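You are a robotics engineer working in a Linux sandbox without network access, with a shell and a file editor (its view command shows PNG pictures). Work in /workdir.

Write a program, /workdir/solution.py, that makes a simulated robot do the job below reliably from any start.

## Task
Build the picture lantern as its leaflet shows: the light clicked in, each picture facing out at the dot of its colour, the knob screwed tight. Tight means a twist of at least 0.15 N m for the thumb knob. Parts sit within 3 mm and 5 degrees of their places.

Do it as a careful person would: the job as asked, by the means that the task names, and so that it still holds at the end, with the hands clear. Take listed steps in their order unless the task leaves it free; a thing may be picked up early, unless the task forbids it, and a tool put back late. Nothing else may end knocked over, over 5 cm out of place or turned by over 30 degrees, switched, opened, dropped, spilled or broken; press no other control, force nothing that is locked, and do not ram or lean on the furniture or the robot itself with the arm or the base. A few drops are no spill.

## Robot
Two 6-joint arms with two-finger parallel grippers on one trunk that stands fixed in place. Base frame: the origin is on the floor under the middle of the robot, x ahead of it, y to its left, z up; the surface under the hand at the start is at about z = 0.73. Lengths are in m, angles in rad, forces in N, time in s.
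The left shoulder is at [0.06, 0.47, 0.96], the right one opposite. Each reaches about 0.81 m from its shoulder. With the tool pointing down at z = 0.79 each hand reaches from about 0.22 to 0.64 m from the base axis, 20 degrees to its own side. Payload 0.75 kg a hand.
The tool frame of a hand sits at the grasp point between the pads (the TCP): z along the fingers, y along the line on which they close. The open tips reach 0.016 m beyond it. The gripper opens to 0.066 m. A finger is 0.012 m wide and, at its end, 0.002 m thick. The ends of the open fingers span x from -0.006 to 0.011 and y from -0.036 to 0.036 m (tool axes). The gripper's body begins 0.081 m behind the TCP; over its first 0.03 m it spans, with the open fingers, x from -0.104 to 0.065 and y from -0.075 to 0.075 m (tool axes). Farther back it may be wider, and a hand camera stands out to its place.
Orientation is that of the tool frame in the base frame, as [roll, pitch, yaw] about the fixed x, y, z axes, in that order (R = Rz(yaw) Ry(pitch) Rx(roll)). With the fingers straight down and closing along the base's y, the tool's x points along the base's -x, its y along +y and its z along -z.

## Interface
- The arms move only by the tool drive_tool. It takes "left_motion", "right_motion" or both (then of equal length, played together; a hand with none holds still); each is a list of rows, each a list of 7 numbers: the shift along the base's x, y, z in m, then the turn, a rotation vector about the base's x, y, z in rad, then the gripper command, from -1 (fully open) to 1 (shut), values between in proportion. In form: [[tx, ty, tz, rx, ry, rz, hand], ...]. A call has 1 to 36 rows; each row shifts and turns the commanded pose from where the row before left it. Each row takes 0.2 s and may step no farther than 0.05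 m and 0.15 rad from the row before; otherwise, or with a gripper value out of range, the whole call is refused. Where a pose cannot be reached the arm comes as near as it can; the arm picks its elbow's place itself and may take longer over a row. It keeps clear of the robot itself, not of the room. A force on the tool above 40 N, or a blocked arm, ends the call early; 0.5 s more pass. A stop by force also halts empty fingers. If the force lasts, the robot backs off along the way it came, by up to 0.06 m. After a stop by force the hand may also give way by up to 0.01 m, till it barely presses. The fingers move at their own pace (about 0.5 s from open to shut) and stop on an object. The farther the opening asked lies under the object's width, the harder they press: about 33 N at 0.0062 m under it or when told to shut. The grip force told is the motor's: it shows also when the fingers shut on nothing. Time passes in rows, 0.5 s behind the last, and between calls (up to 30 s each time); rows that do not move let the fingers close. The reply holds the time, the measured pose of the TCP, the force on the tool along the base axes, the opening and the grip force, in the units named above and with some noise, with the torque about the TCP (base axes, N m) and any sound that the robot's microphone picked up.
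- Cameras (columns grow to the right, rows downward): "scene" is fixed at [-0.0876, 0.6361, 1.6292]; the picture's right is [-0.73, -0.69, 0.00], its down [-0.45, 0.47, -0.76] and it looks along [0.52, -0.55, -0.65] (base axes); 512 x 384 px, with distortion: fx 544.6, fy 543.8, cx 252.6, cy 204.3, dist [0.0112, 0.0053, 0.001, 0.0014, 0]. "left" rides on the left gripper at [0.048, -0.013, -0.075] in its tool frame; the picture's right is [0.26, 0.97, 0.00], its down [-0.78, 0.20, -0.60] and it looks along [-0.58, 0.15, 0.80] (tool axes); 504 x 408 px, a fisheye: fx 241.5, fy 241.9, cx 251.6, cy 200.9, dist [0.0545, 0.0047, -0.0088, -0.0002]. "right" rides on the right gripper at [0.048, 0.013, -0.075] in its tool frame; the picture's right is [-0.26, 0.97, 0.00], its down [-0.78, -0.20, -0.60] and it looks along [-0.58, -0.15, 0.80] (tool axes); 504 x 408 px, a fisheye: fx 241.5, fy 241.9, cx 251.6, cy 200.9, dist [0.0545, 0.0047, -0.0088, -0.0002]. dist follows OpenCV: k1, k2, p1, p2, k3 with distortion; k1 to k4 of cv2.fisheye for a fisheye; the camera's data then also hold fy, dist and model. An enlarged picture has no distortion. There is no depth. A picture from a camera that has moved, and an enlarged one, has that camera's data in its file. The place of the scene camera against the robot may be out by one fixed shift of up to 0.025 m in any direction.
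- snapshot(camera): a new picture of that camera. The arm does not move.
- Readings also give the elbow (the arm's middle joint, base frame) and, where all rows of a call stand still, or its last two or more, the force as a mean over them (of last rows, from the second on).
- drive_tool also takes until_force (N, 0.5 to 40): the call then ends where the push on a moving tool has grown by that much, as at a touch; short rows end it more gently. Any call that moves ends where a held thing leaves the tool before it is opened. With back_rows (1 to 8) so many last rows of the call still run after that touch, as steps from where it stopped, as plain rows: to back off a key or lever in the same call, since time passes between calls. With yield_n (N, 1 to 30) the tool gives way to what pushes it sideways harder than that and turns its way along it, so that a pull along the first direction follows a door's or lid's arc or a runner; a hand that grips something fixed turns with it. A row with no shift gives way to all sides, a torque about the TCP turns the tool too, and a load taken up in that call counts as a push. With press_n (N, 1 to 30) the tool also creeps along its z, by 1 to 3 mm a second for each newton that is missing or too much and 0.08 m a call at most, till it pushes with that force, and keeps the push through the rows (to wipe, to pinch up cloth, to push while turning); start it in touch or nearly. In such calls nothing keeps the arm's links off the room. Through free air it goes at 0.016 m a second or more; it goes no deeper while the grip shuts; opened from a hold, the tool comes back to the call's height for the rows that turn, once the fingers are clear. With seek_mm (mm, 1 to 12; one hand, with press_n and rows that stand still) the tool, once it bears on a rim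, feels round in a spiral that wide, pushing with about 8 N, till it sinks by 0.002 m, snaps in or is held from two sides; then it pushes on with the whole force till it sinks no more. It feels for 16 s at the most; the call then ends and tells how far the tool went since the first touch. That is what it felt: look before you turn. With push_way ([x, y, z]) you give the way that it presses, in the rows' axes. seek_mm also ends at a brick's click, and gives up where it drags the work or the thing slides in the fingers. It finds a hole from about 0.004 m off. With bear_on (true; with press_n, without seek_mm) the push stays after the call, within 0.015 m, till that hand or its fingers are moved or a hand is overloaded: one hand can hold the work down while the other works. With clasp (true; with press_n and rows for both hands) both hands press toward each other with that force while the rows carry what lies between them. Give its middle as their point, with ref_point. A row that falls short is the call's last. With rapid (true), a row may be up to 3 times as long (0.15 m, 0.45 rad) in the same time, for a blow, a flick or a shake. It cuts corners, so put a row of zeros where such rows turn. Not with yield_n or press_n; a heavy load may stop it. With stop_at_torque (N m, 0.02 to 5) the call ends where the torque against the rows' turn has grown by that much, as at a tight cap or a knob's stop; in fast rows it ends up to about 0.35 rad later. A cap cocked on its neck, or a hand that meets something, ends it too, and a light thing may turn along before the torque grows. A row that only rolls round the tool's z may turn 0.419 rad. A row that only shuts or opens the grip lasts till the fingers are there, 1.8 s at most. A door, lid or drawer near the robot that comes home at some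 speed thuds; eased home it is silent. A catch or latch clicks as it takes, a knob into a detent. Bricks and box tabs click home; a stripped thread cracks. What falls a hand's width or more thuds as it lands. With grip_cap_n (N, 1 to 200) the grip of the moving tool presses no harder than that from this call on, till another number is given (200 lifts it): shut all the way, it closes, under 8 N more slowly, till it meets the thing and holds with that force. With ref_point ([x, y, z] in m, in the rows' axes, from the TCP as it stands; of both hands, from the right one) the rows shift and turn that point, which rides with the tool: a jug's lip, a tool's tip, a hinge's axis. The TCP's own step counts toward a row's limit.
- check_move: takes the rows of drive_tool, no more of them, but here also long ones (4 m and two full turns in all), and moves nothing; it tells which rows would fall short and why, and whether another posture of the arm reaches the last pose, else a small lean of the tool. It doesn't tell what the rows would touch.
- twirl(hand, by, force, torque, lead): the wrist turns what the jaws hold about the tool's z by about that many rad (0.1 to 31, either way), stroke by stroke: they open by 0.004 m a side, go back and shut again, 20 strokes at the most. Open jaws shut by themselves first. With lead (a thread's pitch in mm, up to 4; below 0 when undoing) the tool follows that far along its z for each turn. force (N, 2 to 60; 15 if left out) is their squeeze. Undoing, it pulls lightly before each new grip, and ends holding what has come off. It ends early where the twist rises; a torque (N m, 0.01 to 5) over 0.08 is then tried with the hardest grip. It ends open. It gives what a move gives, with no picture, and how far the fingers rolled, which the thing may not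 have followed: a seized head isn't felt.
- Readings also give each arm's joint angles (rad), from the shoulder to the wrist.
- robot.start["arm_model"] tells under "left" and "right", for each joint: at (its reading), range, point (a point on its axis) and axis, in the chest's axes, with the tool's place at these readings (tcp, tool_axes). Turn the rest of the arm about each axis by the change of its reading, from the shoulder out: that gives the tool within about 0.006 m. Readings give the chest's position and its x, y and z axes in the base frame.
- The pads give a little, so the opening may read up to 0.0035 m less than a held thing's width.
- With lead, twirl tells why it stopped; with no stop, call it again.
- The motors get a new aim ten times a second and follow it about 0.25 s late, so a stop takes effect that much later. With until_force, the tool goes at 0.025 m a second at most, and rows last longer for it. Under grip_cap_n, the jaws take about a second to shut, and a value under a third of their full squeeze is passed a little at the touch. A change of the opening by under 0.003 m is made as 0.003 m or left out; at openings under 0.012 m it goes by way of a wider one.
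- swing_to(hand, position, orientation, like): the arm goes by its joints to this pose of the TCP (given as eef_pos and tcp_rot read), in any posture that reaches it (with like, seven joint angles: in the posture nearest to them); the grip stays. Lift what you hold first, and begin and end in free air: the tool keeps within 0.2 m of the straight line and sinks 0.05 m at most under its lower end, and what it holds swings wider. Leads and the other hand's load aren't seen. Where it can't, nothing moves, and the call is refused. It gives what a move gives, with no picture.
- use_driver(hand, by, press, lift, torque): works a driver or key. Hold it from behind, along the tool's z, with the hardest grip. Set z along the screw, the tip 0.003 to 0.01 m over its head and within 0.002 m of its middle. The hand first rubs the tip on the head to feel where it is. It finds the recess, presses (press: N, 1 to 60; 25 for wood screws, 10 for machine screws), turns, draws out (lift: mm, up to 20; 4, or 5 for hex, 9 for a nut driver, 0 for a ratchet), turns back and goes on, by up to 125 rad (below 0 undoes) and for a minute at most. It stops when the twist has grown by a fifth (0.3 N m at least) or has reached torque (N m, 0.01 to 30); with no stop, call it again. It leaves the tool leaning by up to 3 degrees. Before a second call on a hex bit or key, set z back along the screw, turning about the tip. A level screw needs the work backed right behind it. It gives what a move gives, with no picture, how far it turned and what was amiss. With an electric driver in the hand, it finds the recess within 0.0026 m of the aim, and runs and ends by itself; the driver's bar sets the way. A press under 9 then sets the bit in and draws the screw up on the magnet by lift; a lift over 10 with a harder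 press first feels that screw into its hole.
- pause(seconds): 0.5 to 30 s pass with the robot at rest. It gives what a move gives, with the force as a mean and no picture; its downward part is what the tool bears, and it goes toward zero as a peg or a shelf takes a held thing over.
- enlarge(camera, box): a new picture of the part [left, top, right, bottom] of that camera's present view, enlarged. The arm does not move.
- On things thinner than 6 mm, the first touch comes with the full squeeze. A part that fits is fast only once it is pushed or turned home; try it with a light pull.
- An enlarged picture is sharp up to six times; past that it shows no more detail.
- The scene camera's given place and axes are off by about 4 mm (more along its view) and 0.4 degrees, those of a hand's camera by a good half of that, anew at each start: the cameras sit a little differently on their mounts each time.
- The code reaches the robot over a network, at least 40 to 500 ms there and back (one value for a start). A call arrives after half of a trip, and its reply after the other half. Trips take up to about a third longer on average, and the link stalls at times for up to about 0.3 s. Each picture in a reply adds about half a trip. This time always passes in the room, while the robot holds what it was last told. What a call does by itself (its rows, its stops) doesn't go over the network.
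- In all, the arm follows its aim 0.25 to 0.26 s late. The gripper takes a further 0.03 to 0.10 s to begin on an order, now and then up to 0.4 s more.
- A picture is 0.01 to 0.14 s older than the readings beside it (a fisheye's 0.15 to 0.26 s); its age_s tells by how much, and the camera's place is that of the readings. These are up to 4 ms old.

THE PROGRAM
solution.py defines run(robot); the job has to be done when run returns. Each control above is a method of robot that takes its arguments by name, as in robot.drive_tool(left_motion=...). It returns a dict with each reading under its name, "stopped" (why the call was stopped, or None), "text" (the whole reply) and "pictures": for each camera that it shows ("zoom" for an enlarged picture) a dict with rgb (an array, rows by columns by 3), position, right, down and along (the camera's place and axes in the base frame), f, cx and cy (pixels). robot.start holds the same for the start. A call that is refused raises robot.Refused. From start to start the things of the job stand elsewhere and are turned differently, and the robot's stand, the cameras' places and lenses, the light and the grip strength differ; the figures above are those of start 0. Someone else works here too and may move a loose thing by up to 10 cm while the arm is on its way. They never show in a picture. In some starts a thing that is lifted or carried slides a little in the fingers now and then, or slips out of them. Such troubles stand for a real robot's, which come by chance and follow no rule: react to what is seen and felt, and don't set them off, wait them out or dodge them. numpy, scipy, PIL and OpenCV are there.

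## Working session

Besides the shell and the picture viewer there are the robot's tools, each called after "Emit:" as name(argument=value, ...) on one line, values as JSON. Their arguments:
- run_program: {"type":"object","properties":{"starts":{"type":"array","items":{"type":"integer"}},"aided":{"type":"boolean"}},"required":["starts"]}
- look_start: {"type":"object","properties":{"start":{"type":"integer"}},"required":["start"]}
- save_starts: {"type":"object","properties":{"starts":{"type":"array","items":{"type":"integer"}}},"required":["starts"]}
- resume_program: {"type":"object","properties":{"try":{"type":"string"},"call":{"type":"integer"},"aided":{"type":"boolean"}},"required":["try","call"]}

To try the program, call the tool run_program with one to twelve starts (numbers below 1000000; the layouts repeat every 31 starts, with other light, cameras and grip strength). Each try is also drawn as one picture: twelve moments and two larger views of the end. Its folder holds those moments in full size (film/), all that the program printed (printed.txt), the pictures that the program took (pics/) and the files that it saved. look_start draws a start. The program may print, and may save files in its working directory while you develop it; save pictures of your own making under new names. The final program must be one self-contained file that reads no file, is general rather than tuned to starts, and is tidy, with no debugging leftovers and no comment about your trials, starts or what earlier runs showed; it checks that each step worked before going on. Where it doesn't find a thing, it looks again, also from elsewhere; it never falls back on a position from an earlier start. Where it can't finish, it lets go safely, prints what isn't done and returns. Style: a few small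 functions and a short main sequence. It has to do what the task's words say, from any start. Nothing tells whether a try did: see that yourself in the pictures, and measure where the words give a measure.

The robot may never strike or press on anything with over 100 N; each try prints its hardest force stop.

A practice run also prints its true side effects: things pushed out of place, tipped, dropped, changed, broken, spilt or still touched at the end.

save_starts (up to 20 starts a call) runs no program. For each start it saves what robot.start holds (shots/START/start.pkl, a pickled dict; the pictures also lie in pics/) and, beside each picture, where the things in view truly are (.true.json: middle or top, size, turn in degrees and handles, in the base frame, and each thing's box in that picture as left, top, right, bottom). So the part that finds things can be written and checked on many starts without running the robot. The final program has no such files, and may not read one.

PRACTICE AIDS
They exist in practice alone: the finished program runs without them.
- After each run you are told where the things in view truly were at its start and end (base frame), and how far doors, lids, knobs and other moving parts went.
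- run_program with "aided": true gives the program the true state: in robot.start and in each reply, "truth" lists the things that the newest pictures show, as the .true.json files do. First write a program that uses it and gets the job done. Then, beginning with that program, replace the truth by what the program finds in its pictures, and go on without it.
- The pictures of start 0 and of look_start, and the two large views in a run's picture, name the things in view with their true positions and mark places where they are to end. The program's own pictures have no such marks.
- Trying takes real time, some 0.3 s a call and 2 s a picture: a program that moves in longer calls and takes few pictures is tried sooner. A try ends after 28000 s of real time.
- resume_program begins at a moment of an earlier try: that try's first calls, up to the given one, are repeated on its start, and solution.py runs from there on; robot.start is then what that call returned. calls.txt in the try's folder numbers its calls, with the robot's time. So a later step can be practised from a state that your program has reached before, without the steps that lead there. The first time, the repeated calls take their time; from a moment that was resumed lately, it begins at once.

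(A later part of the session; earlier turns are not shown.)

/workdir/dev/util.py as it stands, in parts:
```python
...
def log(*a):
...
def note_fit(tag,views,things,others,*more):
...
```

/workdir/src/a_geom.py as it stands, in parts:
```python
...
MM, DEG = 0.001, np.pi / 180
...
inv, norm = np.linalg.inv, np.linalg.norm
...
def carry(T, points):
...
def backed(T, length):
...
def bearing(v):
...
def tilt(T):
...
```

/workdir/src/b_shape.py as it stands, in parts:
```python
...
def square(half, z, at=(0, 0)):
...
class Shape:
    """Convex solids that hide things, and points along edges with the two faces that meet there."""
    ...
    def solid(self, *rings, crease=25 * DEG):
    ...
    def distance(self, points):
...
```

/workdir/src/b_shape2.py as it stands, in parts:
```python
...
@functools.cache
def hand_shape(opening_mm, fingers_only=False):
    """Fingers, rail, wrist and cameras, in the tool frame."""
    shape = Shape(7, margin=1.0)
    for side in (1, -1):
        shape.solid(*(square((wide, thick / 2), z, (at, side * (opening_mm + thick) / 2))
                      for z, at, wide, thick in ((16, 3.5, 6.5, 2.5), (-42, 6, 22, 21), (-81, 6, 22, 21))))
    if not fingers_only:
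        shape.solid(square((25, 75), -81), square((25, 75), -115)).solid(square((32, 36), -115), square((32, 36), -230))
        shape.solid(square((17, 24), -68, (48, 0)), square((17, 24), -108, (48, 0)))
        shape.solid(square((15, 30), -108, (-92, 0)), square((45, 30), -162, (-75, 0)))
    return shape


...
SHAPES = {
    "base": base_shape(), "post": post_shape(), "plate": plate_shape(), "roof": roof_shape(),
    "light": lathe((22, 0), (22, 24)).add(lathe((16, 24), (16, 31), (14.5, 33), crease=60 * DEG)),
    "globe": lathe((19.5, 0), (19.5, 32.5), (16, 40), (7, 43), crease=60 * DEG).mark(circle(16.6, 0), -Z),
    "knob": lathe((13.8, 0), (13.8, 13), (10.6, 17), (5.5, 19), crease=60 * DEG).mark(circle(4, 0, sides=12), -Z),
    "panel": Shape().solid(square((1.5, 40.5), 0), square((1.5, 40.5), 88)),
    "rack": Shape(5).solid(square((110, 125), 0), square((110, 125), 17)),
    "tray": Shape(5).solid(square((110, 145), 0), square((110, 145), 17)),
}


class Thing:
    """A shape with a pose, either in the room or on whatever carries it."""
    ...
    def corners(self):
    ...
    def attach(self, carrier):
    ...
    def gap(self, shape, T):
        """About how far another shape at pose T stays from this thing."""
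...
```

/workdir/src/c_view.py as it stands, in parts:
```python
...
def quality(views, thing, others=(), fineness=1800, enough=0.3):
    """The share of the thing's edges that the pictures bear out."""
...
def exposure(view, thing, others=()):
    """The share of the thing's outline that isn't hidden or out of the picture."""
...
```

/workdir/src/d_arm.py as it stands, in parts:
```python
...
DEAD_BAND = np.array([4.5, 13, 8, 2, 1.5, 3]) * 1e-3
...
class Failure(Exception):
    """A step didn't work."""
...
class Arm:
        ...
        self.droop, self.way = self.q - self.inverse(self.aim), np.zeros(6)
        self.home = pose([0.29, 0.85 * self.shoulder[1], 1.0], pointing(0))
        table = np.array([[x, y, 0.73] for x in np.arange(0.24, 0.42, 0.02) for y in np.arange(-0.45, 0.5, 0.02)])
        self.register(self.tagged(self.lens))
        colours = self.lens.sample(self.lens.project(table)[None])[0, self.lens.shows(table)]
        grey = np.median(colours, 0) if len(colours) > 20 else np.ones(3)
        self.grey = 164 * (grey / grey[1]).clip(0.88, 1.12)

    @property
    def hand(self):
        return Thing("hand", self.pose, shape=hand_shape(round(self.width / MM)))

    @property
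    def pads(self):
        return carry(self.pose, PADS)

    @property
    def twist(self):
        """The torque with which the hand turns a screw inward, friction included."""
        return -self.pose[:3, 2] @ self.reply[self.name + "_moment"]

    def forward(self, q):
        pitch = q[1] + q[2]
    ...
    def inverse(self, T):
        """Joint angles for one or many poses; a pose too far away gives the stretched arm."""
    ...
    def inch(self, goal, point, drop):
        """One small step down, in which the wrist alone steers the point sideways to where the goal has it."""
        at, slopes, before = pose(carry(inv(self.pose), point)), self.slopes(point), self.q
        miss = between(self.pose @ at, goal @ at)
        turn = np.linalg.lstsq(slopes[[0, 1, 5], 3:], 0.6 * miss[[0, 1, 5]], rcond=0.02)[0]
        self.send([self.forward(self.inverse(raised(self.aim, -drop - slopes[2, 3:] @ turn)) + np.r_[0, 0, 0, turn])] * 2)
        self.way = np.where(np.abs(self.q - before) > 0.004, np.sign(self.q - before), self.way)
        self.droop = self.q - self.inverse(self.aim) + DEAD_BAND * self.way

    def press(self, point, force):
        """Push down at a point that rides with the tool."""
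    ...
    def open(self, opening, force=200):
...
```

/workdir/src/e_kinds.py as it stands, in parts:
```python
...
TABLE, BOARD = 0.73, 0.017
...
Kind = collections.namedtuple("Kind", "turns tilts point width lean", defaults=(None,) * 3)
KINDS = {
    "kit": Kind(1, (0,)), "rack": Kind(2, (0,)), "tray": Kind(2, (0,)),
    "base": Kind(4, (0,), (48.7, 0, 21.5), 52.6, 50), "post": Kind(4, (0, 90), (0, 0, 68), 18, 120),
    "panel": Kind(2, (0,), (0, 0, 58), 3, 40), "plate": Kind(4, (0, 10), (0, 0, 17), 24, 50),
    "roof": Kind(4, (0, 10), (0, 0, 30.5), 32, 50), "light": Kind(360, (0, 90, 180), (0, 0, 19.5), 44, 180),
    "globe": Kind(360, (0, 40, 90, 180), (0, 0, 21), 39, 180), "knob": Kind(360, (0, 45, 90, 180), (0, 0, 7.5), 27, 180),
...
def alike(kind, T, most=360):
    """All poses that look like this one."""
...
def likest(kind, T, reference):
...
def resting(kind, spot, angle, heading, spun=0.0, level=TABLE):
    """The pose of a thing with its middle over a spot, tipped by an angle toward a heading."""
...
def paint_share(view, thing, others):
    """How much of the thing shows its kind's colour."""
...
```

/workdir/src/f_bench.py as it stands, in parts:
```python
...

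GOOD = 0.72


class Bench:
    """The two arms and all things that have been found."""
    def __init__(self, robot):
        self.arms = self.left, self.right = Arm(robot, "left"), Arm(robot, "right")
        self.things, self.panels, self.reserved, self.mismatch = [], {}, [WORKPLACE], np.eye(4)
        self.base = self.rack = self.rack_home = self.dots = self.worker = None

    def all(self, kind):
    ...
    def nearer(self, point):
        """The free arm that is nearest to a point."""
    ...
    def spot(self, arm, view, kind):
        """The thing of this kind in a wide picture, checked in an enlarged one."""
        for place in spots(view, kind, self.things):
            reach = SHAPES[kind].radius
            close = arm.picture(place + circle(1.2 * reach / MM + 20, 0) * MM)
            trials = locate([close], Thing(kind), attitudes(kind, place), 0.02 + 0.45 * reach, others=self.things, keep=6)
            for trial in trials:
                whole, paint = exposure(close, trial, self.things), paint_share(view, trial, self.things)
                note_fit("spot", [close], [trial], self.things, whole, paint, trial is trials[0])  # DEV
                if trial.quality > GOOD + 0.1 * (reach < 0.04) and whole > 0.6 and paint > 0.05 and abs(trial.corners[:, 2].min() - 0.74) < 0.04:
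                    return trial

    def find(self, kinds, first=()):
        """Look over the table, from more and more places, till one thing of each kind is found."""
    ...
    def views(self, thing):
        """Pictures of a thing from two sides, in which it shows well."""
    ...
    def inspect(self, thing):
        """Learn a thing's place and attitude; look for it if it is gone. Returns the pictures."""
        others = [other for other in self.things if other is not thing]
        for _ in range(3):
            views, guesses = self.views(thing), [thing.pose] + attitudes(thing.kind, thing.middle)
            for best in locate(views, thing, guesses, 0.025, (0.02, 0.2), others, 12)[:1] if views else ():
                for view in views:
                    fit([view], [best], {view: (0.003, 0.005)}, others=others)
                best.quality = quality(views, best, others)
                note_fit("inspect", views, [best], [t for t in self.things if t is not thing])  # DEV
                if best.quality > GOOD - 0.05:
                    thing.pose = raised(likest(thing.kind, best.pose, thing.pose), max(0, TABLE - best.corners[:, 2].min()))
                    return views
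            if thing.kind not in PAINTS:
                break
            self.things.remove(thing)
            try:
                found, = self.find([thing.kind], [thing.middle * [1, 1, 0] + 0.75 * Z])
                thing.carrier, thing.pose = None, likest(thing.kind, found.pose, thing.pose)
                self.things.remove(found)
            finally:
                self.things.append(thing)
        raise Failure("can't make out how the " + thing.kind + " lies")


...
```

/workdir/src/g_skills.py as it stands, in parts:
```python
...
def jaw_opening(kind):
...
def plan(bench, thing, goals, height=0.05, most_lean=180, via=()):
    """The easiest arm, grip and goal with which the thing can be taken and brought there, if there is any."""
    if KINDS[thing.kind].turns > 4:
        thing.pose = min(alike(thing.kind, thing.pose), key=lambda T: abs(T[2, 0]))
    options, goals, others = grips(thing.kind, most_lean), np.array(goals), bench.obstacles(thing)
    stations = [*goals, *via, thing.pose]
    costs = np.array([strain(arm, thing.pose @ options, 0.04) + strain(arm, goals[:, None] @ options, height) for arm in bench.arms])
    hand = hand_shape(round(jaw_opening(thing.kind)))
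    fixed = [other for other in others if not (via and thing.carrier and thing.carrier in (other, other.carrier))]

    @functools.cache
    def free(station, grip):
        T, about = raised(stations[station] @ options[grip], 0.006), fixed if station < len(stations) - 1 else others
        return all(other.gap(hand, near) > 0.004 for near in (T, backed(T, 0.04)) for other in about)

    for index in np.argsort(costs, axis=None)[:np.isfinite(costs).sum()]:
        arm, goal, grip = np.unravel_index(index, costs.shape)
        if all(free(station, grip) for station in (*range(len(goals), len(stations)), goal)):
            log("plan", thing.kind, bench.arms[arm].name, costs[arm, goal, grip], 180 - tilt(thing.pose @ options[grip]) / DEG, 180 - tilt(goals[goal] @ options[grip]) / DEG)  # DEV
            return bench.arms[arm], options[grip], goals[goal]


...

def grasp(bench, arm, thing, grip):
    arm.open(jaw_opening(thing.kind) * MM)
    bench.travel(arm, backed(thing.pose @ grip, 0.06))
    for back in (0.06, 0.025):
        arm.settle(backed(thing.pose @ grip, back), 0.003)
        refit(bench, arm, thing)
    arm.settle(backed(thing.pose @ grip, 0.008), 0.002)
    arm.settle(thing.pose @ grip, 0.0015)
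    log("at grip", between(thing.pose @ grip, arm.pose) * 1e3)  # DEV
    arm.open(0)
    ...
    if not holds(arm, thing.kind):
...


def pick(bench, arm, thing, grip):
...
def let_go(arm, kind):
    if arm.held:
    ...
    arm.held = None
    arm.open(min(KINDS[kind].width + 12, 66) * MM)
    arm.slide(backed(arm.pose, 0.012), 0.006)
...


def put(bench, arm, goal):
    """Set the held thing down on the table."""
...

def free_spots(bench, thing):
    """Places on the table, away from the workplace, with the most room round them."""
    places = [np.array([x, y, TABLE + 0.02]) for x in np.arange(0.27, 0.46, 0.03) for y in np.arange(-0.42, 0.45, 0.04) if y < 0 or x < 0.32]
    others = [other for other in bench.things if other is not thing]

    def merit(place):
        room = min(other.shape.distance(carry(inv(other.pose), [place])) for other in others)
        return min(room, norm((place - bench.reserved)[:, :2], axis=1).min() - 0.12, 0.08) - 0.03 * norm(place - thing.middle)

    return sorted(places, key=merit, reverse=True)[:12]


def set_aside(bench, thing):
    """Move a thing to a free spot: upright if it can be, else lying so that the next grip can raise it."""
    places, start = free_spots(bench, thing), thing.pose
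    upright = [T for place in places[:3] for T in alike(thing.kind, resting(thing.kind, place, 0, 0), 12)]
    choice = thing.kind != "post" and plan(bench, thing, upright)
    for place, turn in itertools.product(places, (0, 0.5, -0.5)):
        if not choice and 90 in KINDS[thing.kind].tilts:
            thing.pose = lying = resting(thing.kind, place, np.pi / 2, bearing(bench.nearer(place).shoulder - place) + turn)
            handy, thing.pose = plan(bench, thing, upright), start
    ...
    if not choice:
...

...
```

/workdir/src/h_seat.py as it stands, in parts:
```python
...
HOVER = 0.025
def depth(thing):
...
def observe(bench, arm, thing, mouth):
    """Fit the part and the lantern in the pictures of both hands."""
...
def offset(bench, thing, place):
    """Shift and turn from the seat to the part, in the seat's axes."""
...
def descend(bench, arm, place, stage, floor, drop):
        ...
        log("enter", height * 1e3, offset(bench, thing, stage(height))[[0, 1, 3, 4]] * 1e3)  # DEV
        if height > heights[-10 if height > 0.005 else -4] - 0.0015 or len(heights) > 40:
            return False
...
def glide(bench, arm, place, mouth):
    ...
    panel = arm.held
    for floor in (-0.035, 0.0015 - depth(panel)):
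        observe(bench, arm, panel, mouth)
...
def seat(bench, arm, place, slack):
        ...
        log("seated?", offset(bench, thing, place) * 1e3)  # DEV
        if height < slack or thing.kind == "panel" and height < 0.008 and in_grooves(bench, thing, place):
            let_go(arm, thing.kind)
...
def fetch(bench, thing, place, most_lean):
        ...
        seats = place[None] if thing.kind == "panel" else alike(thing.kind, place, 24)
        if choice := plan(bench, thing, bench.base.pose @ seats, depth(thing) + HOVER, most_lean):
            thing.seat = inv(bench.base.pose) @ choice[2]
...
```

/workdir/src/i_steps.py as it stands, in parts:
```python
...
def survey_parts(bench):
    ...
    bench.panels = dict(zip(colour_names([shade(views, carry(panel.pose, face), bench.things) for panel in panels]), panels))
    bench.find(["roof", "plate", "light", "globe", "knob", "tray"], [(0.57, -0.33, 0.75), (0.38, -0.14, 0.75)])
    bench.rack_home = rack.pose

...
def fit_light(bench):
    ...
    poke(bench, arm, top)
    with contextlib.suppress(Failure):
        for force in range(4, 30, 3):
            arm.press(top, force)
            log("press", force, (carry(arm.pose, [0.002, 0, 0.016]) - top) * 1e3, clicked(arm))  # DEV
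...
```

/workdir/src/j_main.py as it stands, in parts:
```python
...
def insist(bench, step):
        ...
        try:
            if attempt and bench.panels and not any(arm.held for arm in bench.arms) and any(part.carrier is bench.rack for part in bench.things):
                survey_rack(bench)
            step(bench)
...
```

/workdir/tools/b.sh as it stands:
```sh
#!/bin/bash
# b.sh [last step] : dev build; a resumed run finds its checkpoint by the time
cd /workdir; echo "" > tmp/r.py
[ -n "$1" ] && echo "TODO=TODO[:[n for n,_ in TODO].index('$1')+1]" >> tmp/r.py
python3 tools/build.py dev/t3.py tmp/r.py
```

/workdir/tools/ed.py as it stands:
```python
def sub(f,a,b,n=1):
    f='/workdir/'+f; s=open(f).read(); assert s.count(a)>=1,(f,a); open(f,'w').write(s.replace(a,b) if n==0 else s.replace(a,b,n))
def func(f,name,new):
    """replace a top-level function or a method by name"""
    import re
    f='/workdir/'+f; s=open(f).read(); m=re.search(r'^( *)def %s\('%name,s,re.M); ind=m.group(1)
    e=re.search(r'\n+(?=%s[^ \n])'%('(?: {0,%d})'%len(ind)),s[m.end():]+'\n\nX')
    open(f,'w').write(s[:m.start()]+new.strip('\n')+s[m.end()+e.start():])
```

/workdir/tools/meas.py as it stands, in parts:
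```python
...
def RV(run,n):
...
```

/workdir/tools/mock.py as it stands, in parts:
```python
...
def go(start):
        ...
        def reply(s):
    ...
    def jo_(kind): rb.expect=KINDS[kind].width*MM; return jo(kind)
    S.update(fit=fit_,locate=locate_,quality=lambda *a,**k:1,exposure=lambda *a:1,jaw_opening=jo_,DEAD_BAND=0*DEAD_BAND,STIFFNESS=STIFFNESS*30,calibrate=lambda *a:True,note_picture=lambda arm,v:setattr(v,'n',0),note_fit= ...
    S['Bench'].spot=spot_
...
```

```bash
cd /workdir && python3 - <<'E'
import sys; sys.path.insert(0,'tools')
from ed import *
# hand body
sub('src/b_shape2.py','''    if not fingers_only:
        shape.solid(square((25, 75), -81), square((25, 75), -115)).solid(square((32, 36), -115), square((32, 36), -230))
        shape.solid(square((17, 24), -68, (48, 0)), square((17, 24), -108, (48, 0)))
        shape.solid(square((15, 30), -108, (-92, 0)), square((45, 30), -162, (-75, 0)))
    return shape
''','''    return shape if fingers_only else add_body(shape)
''')
s=open('src/b_shape2.py').read()
i=s.index('@functools.cache\ndef hand_shape') if '@functools.cache\ndef hand_shape' in s else None
print(s[s.index('def hand_shape')-40:s.index('def hand_shape')])
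s=s[:i]+'''def add_body(shape):
    """The hand's rail, wrist and cameras, in the tool frame."""
    shape.solid(square((25, 75), -81), square((25, 75), -115)).solid(square((32, 36), -115), square((32, 36), -230))
    shape.solid(square((17, 24), -68, (48, 0)), square((17, 24), -108, (48, 0)))
    return shape.solid(square((15, 30), -108, (-92, 0)), square((45, 30), -162, (-75, 0)))


'''+s[i:]
s=s.replace('"""Fingers, rail, wrist and cameras, in the tool frame."""','"""The fingers and the body of a hand, in the tool frame."""')
s=s.replace('''    "tray": Shape(5).solid(square((110, 145), 0), square((110, 145), 17)),
''','''    "tray": Shape(5).solid(square((110, 145), 0), square((110, 145), 17)),
    "body": add_body(Shape(7, margin=1.0)),
''')
open('src/b_shape2.py','w').write(s)
# arm
sub('src/d_arm.py','''    @property
    def twist(self):''','''    @property
    def load(self):
        """The force with which the hand bears down, friction included."""
        return self.reply[self.name + "_ft_force"][2]

    @property
    def twist(self):''')
sub('src/d_arm.py','''        self.droop = self.q - self.inverse(self.aim) + DEAD_BAND * self.way

    def press''','''        if self.load < 4.5:
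            self.droop = self.q - self.inverse(self.aim) + DEAD_BAND * self.way

    def press''')
# seat
sub('src/h_seat.py','if height > heights[-10 if height > 0.005 else -4] - 0.0015 or len(heights) > 40:','if height > heights[-10 if height > 0.005 else -4] - 0.0015 or len(heights) > 40 or len(heights) > 10 and arm.load > 7:')
sub('src/h_seat.py','for floor in (-0.035, 0.0015 - depth(panel)):','for floor in (-0.035, 0.0065 - depth(panel)):')
sub('src/h_seat.py','thing.kind == "panel" and height < 0.008 and','thing.kind == "panel" and height < 0.012 and')
func('src/h_seat.py','confirm','''def sits(bench, thing, place, slack):
    """Whether the part is at its place; of a panel, only the upper edge tells."""
    miss = offset(bench, thing, place)
    log("released", miss * 1e3)  # DEV
    if thing.kind == "panel":
        return miss[2] < 0.004 and abs(miss[0] + 0.088 * miss[4]) < 0.005 and abs(miss[5]) < 0.08
    return miss[2] < slack + 0.0005 and norm(miss[:2]) < 0.003 and norm(miss[3:]) < 0.08 + 0.04 * (thing.shape.radius < 0.04)


def confirm(bench, arm, thing, place, slack):
    """Check that a part sits in its seat, and count it to the lantern from then on."""
    thing.attach(None)
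    for _ in range(2):
        thing.pose = likest(thing.kind, bench.base.pose @ place, thing.pose)
        observe(bench, arm, thing, thing.middle)
        if sits(bench, thing, place, slack):
            thing.carrier, thing.local = bench.base, place
            return
    raise Failure("the " + thing.kind + " doesn't sit right")
''')
sub('src/h_seat.py','''        if choice := plan(bench, thing, bench.base.pose @ seats, depth(thing) + HOVER, most_lean):''','''        wishes = bench.base.pose @ seats, depth(thing) + HOVER, most_lean
        if choice := plan(bench, thing, *wishes):''')
sub('src/h_seat.py','        set_aside(bench, thing)\n','        set_aside(bench, thing, *wishes)\n')
# skills
sub('src/g_skills.py','''        return all(other.gap(hand, near) > 0.004 for near in (T, backed(T, 0.04)) for other in about)
''','''        return all(other.gap(hand, near) > bench.margin and other.gap(SHAPES["body"], near) > 0.01 + 2 * bench.margin
                   for near in (T, backed(T, 0.04)) for other in about)
''')
sub('src/g_skills.py','arm.open(min(KINDS[kind].width + 12, 66) * MM)','arm.open(jaw_opening(kind) * MM)')
func('src/g_skills.py','free_spots','''def free_spots(bench, thing):
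    """Places on the table, away from the workplace, those with the most room round them first."""
    places = np.array([[x, y, TABLE + 0.02] for x in np.arange(0.27, 0.46, 0.03) for y in np.arange(-0.42, 0.45, 0.04) if y < 0.13 or x < 0.32])
    others = [other for other in bench.things if other is not thing]

    def room(place):
        gaps = [other.shape.distance(carry(inv(other.pose), [place])) for other in others]
        return min(*gaps, norm((place - bench.reserved)[:, :2], axis=1).min() - 0.12, 0.08)

    return sorted((place for place in places if room(place) > 0.02), key=lambda place: 0.03 * norm(place - thing.middle) - room(place))


def rests(bench, thing):
    """Sets of like poses in which the thing can be left on the table: upright ones and lying ones."""
    places, kind = free_spots(bench, thing), thing.kind
    upright = [resting(kind, place, 0, 0) for place in places if kind not in ("post", "panel")]
    lying = [resting(kind, place, np.pi / 2, bearing(bench.nearer(place).shoulder - place) + turn)
             for place in places[:8] for turn in (0, 1.57, -1.57, 0.8, -0.8, 2.3, -2.3) if 90 in KINDS[kind].tilts]
    return [[alike(kind, T, 12) for T in poses] for poses in (upright, lying)]
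''')
func('src/g_skills.py','set_aside','''def set_aside(bench, thing, *wishes):
    """Move a thing to a free spot from which a plan with these wishes works; one that is upside down may have to lie on its side first."""
    (upright, lying), start = rests(bench, thing), thing.pose
    raising = [sum(map(list, upright[:3]), [])]
    stages = [(stop, wishes or raising) for stop in upright + lying] + [(stop, raising) for stop in lying if wishes and tilt(start) > 2]
    for stop, then in stages:
        thing.pose = stop[0]
        handy, thing.pose = plan(bench, thing, *then), start
        if choice := handy and plan(bench, thing, stop):
            arm, grip, goal = choice
            pick(bench, arm, thing, grip)
            put(bench, arm, goal)
            bench.inspect(thing)
            return
    raise Failure("can't reach the " + thing.kind)
''')
# bench
sub('src/f_bench.py','self.base = self.rack = self.rack_home = self.dots = self.worker = None','self.base = self.rack = self.rack_home = self.dots = self.worker = None\n        self.margin = 0.004')
sub('src/f_bench.py','''                if trial.quality > GOOD + 0.1 * (reach < 0.04) and whole > 0.6 and paint > 0.05 and abs(trial.corners[:, 2].min() - 0.74) < 0.04:
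                    return trial
''','''                if trial.quality > 0.7 + 0.003 / reach and whole > 0.6 and plausible(view, trial, self.things):
                    return trial
''')
sub('src/f_bench.py','''                whole, paint = exposure(close, trial, self.things), paint_share(view, trial, self.things)
                note_fit("spot", [close], [trial], self.things, whole, paint, trial is trials[0])  # DEV
''','''                note_fit("spot", [close], [trial], self.things, exposure(close, trial, self.things), paint_share(view, trial, self.things), trial is trials[0])  # DEV
''')
sub('src/f_bench.py','and whole > 0.6 and','and exposure(close, trial, self.things) > 0.6 and')
sub('src/f_bench.py','GOOD = 0.72\n\n\n','''def plausible(view, trial, others):
    """Whether what was fitted has its kind's colour, rests near the table and isn't a thing that is known already."""
    twins = [other for other in others if other.kind == trial.kind and norm(other.middle - trial.middle) < 0.02]
    coloured = trial.kind in ("kit", "panel") or paint_share(view, trial, others) > (0.3 if trial.kind == "post" else 0.05)
    return coloured and not twins and -0.03 < trial.corners[:, 2].min() - TABLE


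''')
sub('src/f_bench.py','if best.quality > GOOD - 0.05:','if best.quality > (0.55 if thing.kind == "kit" else 0.67) and plausible(views[0], best, others):')
sub('src/f_bench.py','> 0.6 and plausible(view, trial, self.things):','> 0.6 and plausible(view, trial, self.things) and trial.corners[:, 2].min() < 0.78:')
sub('src/e_kinds.py','"post": Kind(4, (0, 90),','"post": Kind(4, (0, 25, 90),')
sub('src/i_steps.py','''    bench.find(["roof", "plate", "light", "globe", "knob", "tray"], [(0.57, -0.33, 0.75), (0.38, -0.14, 0.75)])
''','''    *_, tray = bench.find(["roof", "plate", "light", "globe", "knob", "tray"], [(0.57, -0.33, 0.75), (0.38, -0.14, 0.75)])
    bench.inspect(tray)
''')
sub('src/j_main.py','''        try:
            if attempt and''','''        bench.margin = 0.004 if attempt < 2 else 0
        try:
            if attempt and''')
E
bash tools/b.sh; ls shots; (for s in 14 19 1 5 2; do timeout 280 python3 tools/mock.py $s 2>&1 | tail -3; grep "plan base" tmp/mock$s/log.txt; done) 
```

```text
 Y)
    return shape


@functools.cache

0
1
10
11
12
13
14
15
16
17
18
19
2
3
4
5
6
7
8
9
trouble: can't make out how the tray lies
FAILED in find Failure('gave up')
   calls 225 pics 124 t 550 cpu 3
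trouble: can't make out how the knob lies
FAILED in base Failure('gave up')
   calls 143 pics 73 t 367 cpu 2
trouble: can't make out how the knob lies
FAILED in base Failure('gave up')
   calls 127 pics 65 t 322 cpu 3
trouble: can't make out how the tray lies
FAILED in find Failure('gave up')
   calls 240 pics 124 t 597 cpu 3
trouble: can't make out how the tray lies
FAILED in find Failure('gave up')
   calls 237 pics 123 t 553 cpu 3
```

```bash
cd /workdir && python3 - <<'E'
import sys; sys.path.insert(0,'tools')
from ed import *
sub('tools/mock.py','S.update(fit=fit_,','S.update(paint_share=lambda *a:1,fit=fit_,')
sub('src/i_steps.py','''    bench.inspect(tray)
''','''    with contextlib.suppress(Failure):
        bench.inspect(tray)
''')
E
bash tools/b.sh; cat tools/meas.py | head -20; (for s in 14 19 1 5 2; do timeout 280 python3 tools/mock.py $s 2>&1 | tail -3; grep "plan base\|plan knob" tmp/mock$s/log.txt; done) 
```

```text
import sys; sys.path.insert(0,'/workdir/src')
import glob
for _f in sorted(glob.glob('/workdir/src/*.py')): exec(compile(open(_f).read(),_f,'exec'))
import pickle
def load(f):
    d=pickle.load(open(f,'rb')); return d
def K(p): return np.array([[p['f'],0,p['cx']],[0,p.get('fy',p['f']),p['cy']],[0,0,1]])
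def camT(p): return pose(p['position'],Rotation.from_matrix(np.c_[p['right'],p['down'],p['along']]).as_matrix())
def draw(view,items,sc=2):
    im=cv2.resize(view.rgb[...,::-1].astype(np.uint8),None,fx=sc,fy=sc,interpolation=cv2.INTER_CUBIC)
    for sh,T,col in items:
        p,_=sh.seen(carry(inv(T),view.pose[:3,3]))
        for u in view.project(carry(T,p)):
            if np.all(np.abs(u)<5000): cv2.circle(im,tuple(np.round((u+.5)*sc-.5).astype(int)),1,col,-1)
    return im
def rectify(view,T,z,half,res):
    g=np.arange(-half,half+1e-9,res)
    P=np.stack([*np.meshgrid(g,-g),np.full((len(g),len(g)),z)],-1)*MM
    return view.sample(view.project(carry(T,P)),view.rgb)[...,::-1].astype(np.uint8)
def mont(ims,cols,f):
trouble: the knob doesn't get tight
FAILED in knob Failure('gave up')
   calls 1296 pics 362 t 2847 cpu 23
67 103s plan base left 3.195 40.0 40.0
80 126s plan base left 0.339 11.501 10.0
730 964s plan knob right 0.134 0.0 0.373
730 964s plan knob right 0.135 0.0 0.373
730 964s plan knob right 0.138 0.0 0.373
730 964s plan knob right 0.138 0.0 0.373
730 964s plan knob right 0.135 0.0 0.373
730 964s plan knob right 0.134 0.0 0.373
730 964s plan knob right 0.138 0.0 0.373
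730 964s plan knob right 0.142 0.0 0.373
730 964s plan knob right 0.14 0.0 0.373
730 964s plan knob right 0.256 0.0 0.373
730 964s plan knob right 0.32 0.0 0.373
730 964s plan knob right 0.133 0.0 0.373
730 964s plan knob right 0.317 0.0 0.373
730 964s plan knob right 0.502 0.0 0.373
730 964s plan knob right 0.532 0.0 0.373
730 964s plan knob right 0.255 0.0 0.373
730 964s plan knob right 0.733 0.0 0.373
730 964s plan knob right 0.484 0.0 0.373
730 964s plan knob right 0.706 0.0 0.373
730 964s plan knob right 0.924 0.0 0.373
730 964s plan knob right 0.367 0.0 0.373
730 964s plan knob right 0.61 0.0 0.373
730 964s plan knob right 0.85 0.0 0.373
730 964s plan knob right 1.086 0.0 0.373
730 964s plan knob right 0.448 0.0 0.373
730 964s plan knob right 0.695 0.0 0.373
730 964s plan knob right 0.941 0.0 0.373
730 964s plan knob right 1.189 0.0 0.373
730 964s plan knob left 0.195 0.0 0.373
730 964s plan knob left 0.377 0.0 0.373
730 964s plan knob left 0.406 0.0 0.373
730 964s plan knob left 0.608 0.0 0.373
730 964s plan knob left 0.58 0.0 0.373
730 964s plan knob left 0.799 0.0 0.373
730 964s plan knob left 0.008 0.0 0.373
730 964s plan knob left 0.724 0.0 0.373
730 964s plan knob left 0.131 0.0 0.373
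730 964s plan knob left 0.961 0.0 0.373
730 964s plan knob left 0.816 0.0 0.373
730 964s plan knob left 1.063 0.0 0.373
730 964s plan knob right 0.133 0.0 0.373
730 964s plan knob right 0.137 0.0 0.373
730 964s plan knob right 0.14 0.0 0.373
730 964s plan knob right 0.135 0.0 0.373
730 964s plan knob right 0.136 0.0 0.373
730 964s plan knob right 0.146 0.0 0.373
730 964s plan knob right 0.14 0.0 0.373
730 964s plan knob right 0.133 0.0 0.373
730 964s plan knob right 0.196 0.0 0.373
730 964s plan knob right 0.139 0.0 0.373
730 964s plan knob left 0.047 0.0 0.373
730 964s plan knob left 0.487 0.0 0.373
730 964s plan knob right 0.183 0.0 0.373
730 964s plan knob right 0.142 0.0 0.373
730 964s plan knob right 0.177 0.0 0.373
730 964s plan knob right 0.616 0.0 0.373
730 964s plan knob right 0.297 0.0 0.373
730 964s plan knob right 0.149 0.0 0.373
730 964s plan knob right 0.146 0.0 0.373
730 964s plan knob right 0.142 0.0 0.373
730 964s plan knob left 0.133 0.0 0.373
730 964s plan knob right 0.138 0.0 0.373
730 964s plan knob left 0.122 0.0 0.373
730 964s plan knob right 0.133 0.0 0.373
730 964s plan knob right 0.138 0.0 0.373
730 964s plan knob right 0.138 0.0 0.373
730 964s plan knob right 0.134 0.0 0.373
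730 964s plan knob right 0.14 0.0 0.373
730 964s plan knob right 0.156 0.0 0.373
730 964s plan knob right 2.574 50.0 40.0
730 964s plan knob right 2.221 50.0 40.0
730 964s plan knob right 2.85 50.0 40.0
730 964s plan knob right 2.93 50.0 40.0
730 964s plan knob right 2.224 50.0 40.0
730 964s plan knob right 3.126 50.0 40.0
730 964s plan knob right 2.626 50.0 40.0
730 964s plan knob right 2.226 50.0 40.0
730 964s plan knob right 3.244 50.0 40.0
730 964s plan knob right 2.389 50.0 40.0
730 964s plan knob right 2.823 50.0 40.0
730 964s plan knob right 2.226 50.0 40.0
730 964s plan knob right 2.879 50.0 40.0
764 1030s plan knob right 0.138 0.0 0.373
764 1030s plan knob right 2.224 50.054 40.0
798 1092s plan knob right 0.138 0.137 0.373
start 19: done
   calls 630 pics 237 t 1190 cpu 16
62 97s plan knob right 0.002 0.0 0.0
62 97s plan knob right 0.003 0.0 0.0
62 97s plan knob right 0.007 0.0 0.0
62 97s plan knob right 0.006 0.0 0.0
62 97s plan knob right 0.01 0.0 0.0
62 97s plan knob right 0.003 0.0 0.0
62 97s plan knob right 0.002 0.0 0.0
62 97s plan knob right 0.122 0.0 0.0
62 97s plan knob right 0.008 0.0 0.0
62 97s plan knob right 0.186 0.0 0.0
62 97s plan knob right 0.236 10.0 10.0
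62 97s plan knob right 0.192 0.0 0.0
62 97s plan knob right 0.243 10.0 10.0
62 97s plan knob left 2.705 40.0 40.0
62 97s plan knob right 0.011 0.0 0.0
62 97s plan knob left 2.698 40.0 40.0
62 97s plan knob right 0.24 10.0 10.0
62 97s plan knob right 0.244 10.0 10.0
62 97s plan knob left 2.706 40.0 40.0
62 97s plan knob right 0.244 10.0 10.0
62 97s plan knob left 2.695 40.0 40.0
62 97s plan knob right 0.244 10.0 10.0
62 97s plan knob right 0.232 0.0 0.0
62 97s plan knob right 0.239 10.0 10.0
62 97s plan knob left 2.708 40.0 40.0
62 97s plan knob right 0.24 10.0 10.0
62 97s plan knob left 2.705 40.0 40.0
62 97s plan knob right 0.241 10.0 10.0
62 97s plan knob right 0.008 0.0 0.0
62 97s plan knob right 0.061 0.0 0.0
62 97s plan knob right 0.009 0.0 0.0
62 97s plan knob right 0.24 10.0 10.0
62 97s plan knob right 0.239 10.0 10.0
62 97s plan knob left 2.709 40.0 40.0
62 97s plan knob right 0.238 10.0 10.0
62 97s plan knob left 2.703 40.0 40.0
62 97s plan knob right 0.332 10.0 10.0
62 97s plan knob left 2.701 40.0 40.0
62 97s plan knob right 0.004 0.0 0.0
62 97s plan knob right 0.122 0.0 0.0
62 97s plan knob right 0.011 0.0 0.0
62 97s plan knob right 0.005 0.0 0.0
62 97s plan knob right 0.009 0.0 0.0
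62 97s plan knob right 0.001 0.0 0.0
62 97s plan knob left 2.7 40.0 40.0
62 97s plan knob right 0.001 0.0 0.0
62 97s plan knob right 0.013 0.0 0.0
62 97s plan knob right 0.007 0.0 0.0
62 97s plan knob right 0.01 0.0 0.0
62 97s plan knob right 0.004 0.0 0.0
62 97s plan knob right 0.014 0.0 0.0
62 97s plan knob right 0.002 0.0 0.0
62 97s plan knob left 2.699 40.0 40.0
62 97s plan knob right 0.003 0.0 0.0
62 97s plan knob right 0.008 0.0 0.0
62 97s plan knob right 0.173 0.0 0.0
62 97s plan knob right 0.013 0.0 0.0
62 97s plan knob right 0.058 0.0 0.0
62 97s plan knob right 0.019 0.0 0.0
62 97s plan knob right 0.015 0.0 0.0
62 97s plan knob right 0.007 0.0 0.0
62 97s plan knob right 0.01 0.0 0.0
62 97s plan knob right 0.023 0.0 0.0
62 97s plan knob left 2.702 40.0 40.0
62 97s plan knob right 2.206 50.0 40.0
62 97s plan knob right 2.559 50.0 40.0
62 97s plan knob right 2.252 50.0 42.274
92 148s plan base left 0.816 10.0 10.0
747 1000s plan knob right 0.379 0.0 0.841
747 1000s plan knob right 2.581 50.001 40.0
781 1067s plan knob right 0.382 0.153 0.841
start 1: done
   calls 591 pics 223 t 1064 cpu 8
39 60s plan knob right 0.008 0.0 0.0
39 60s plan knob right 1.611 20.0 20.0
69 109s plan base left 0.702 10.0 10.0
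83 133s plan base left 0.09 0.396 0.0
727 938s plan knob right 0.016 0.237 0.28
start 5: done
   calls 594 pics 223 t 1102 cpu 7
33 53s plan base left 1.035 10.0 10.0
47 75s plan base left 0.094 0.084 0.0
732 980s plan knob right 0.112 0.0 0.362
start 2: done
   calls 547 pics 212 t 980 cpu 6
29 41s plan base left 0.977 10.0 10.0
675 860s plan knob right 0.186 0.0 0.379
```

```bash
cd /workdir && python3 - <<'E'
import sys,re; sys.path.insert(0,'tools')
from ed import *
s=open('src/g_skills.py').read()
s=re.sub(r'            log\("plan".*\n','',s)
s=s.replace('''def grasp(bench, arm, thing, grip):
''','''def grasp(bench, arm, thing, grip):
    log("plan", thing.kind, arm.name, 180 - tilt(thing.pose @ grip) / DEG, "tilt", tilt(thing.pose) / DEG)  # DEV
''')
open('src/g_skills.py','w').write(s)
E
sed -n 20,40p tools/meas.py; cat > tmp/a.py <<'E'
exec(open('/workdir/tools/meas.py').read())
import types
D=collections.defaultdict(list)
for f in sorted(glob.glob('/workdir/runs/03[78]*/o/*inspect*.pkl')):
    run=f.split('/')[-3]; d=load(f); t=Thing(*d['things'][0])
    if t.kind in('kit','panel'): continue
    n,p=d['views'][0]; v=RV(run,n); v.pose=p; v.arm=types.SimpleNamespace(grey=load(f'/workdir/runs/{run}/v/{n:04d}.pkl')['grey'])
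    others=[Thing(k,T) for k,T in d['others']]
    if quality([v],t,others)>0.6: D[t.kind].append(int(100*paint_share(v,t,others)))
for k,v in D.items(): print(k,len(v),sorted(v)[:10])
E
python3 tmp/a.py
```

```text
def mont(ims,cols,f):
    h=max(i.shape[0] for i in ims); w=max(i.shape[1] for i in ims)
    M=np.zeros((h*((len(ims)+cols-1)//cols),w*cols,3),np.uint8)
    for k,i in enumerate(ims): M[h*(k//cols):h*(k//cols)+i.shape[0],w*(k%cols):w*(k%cols)+i.shape[1]]=i
    cv2.imwrite(f,M)
def pnp(v,P,U):
    Km=np.array([[v.focal[0],0,v.centre[0]],[0,v.focal[1],v.centre[1]],[0,0,1]])
    ok,r,t=cv2.solvePnP(np.array(P,float)*MM,np.array(U,float),Km,None,flags=cv2.SOLVEPNP_SQPNP)
    return v.pose@pose(t[:,0],rot(r[:,0]))
np.set_printoptions(precision=2,suppress=True,linewidth=160)
def V(n,run='004_start0'): return View(load(f'/workdir/runs/{run}/{n}.pkl')['pic'])
def escore(views,Ts,sh):
    tot=[]
    for v,T in zip(views,Ts):
        P,D=sh.seen(carry(inv(T),v.pose[:3,3])); k=v.inside(v.project(carry(T,P))); P,D=P[k],D[k]
        ac,pl,st=find_edges(v,carry(T,P),D@T[:3,:3].T,6)
        g=pl-(v.project(carry(T,P))*ac).sum(1,keepdims=True)
        tot.append(((st/(st+0.1))**2*(1/(1+(g/1.0)**2)+0.5/(1+(g/3)**2))).max(1))
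    return np.concatenate(tot).mean()
def parfit(views,Ts,make,par,steps=(0.6,0.3,0.15,0.08,0.05),free=None,spread=(0.02,0.1)):
    par=dict(par)
globe 32 [37, 37, 38, 38, 39, 42, 42, 43, 45, 45]
base 47 [28, 33, 34, 37, 38, 39, 39, 39, 42, 49]
light 11 [8, 10, 14, 16, 29, 33, 36, 39, 40, 45]
plate 8 [0, 3, 51, 54, 62, 65, 66, 66]
roof 8 [70, 82, 82, 83, 87, 87, 87, 90]
knob 66 [37, 37, 38, 38, 39, 46, 48, 48, 48, 49]
post 6 [0, 0, 0, 68, 100, 100]
```

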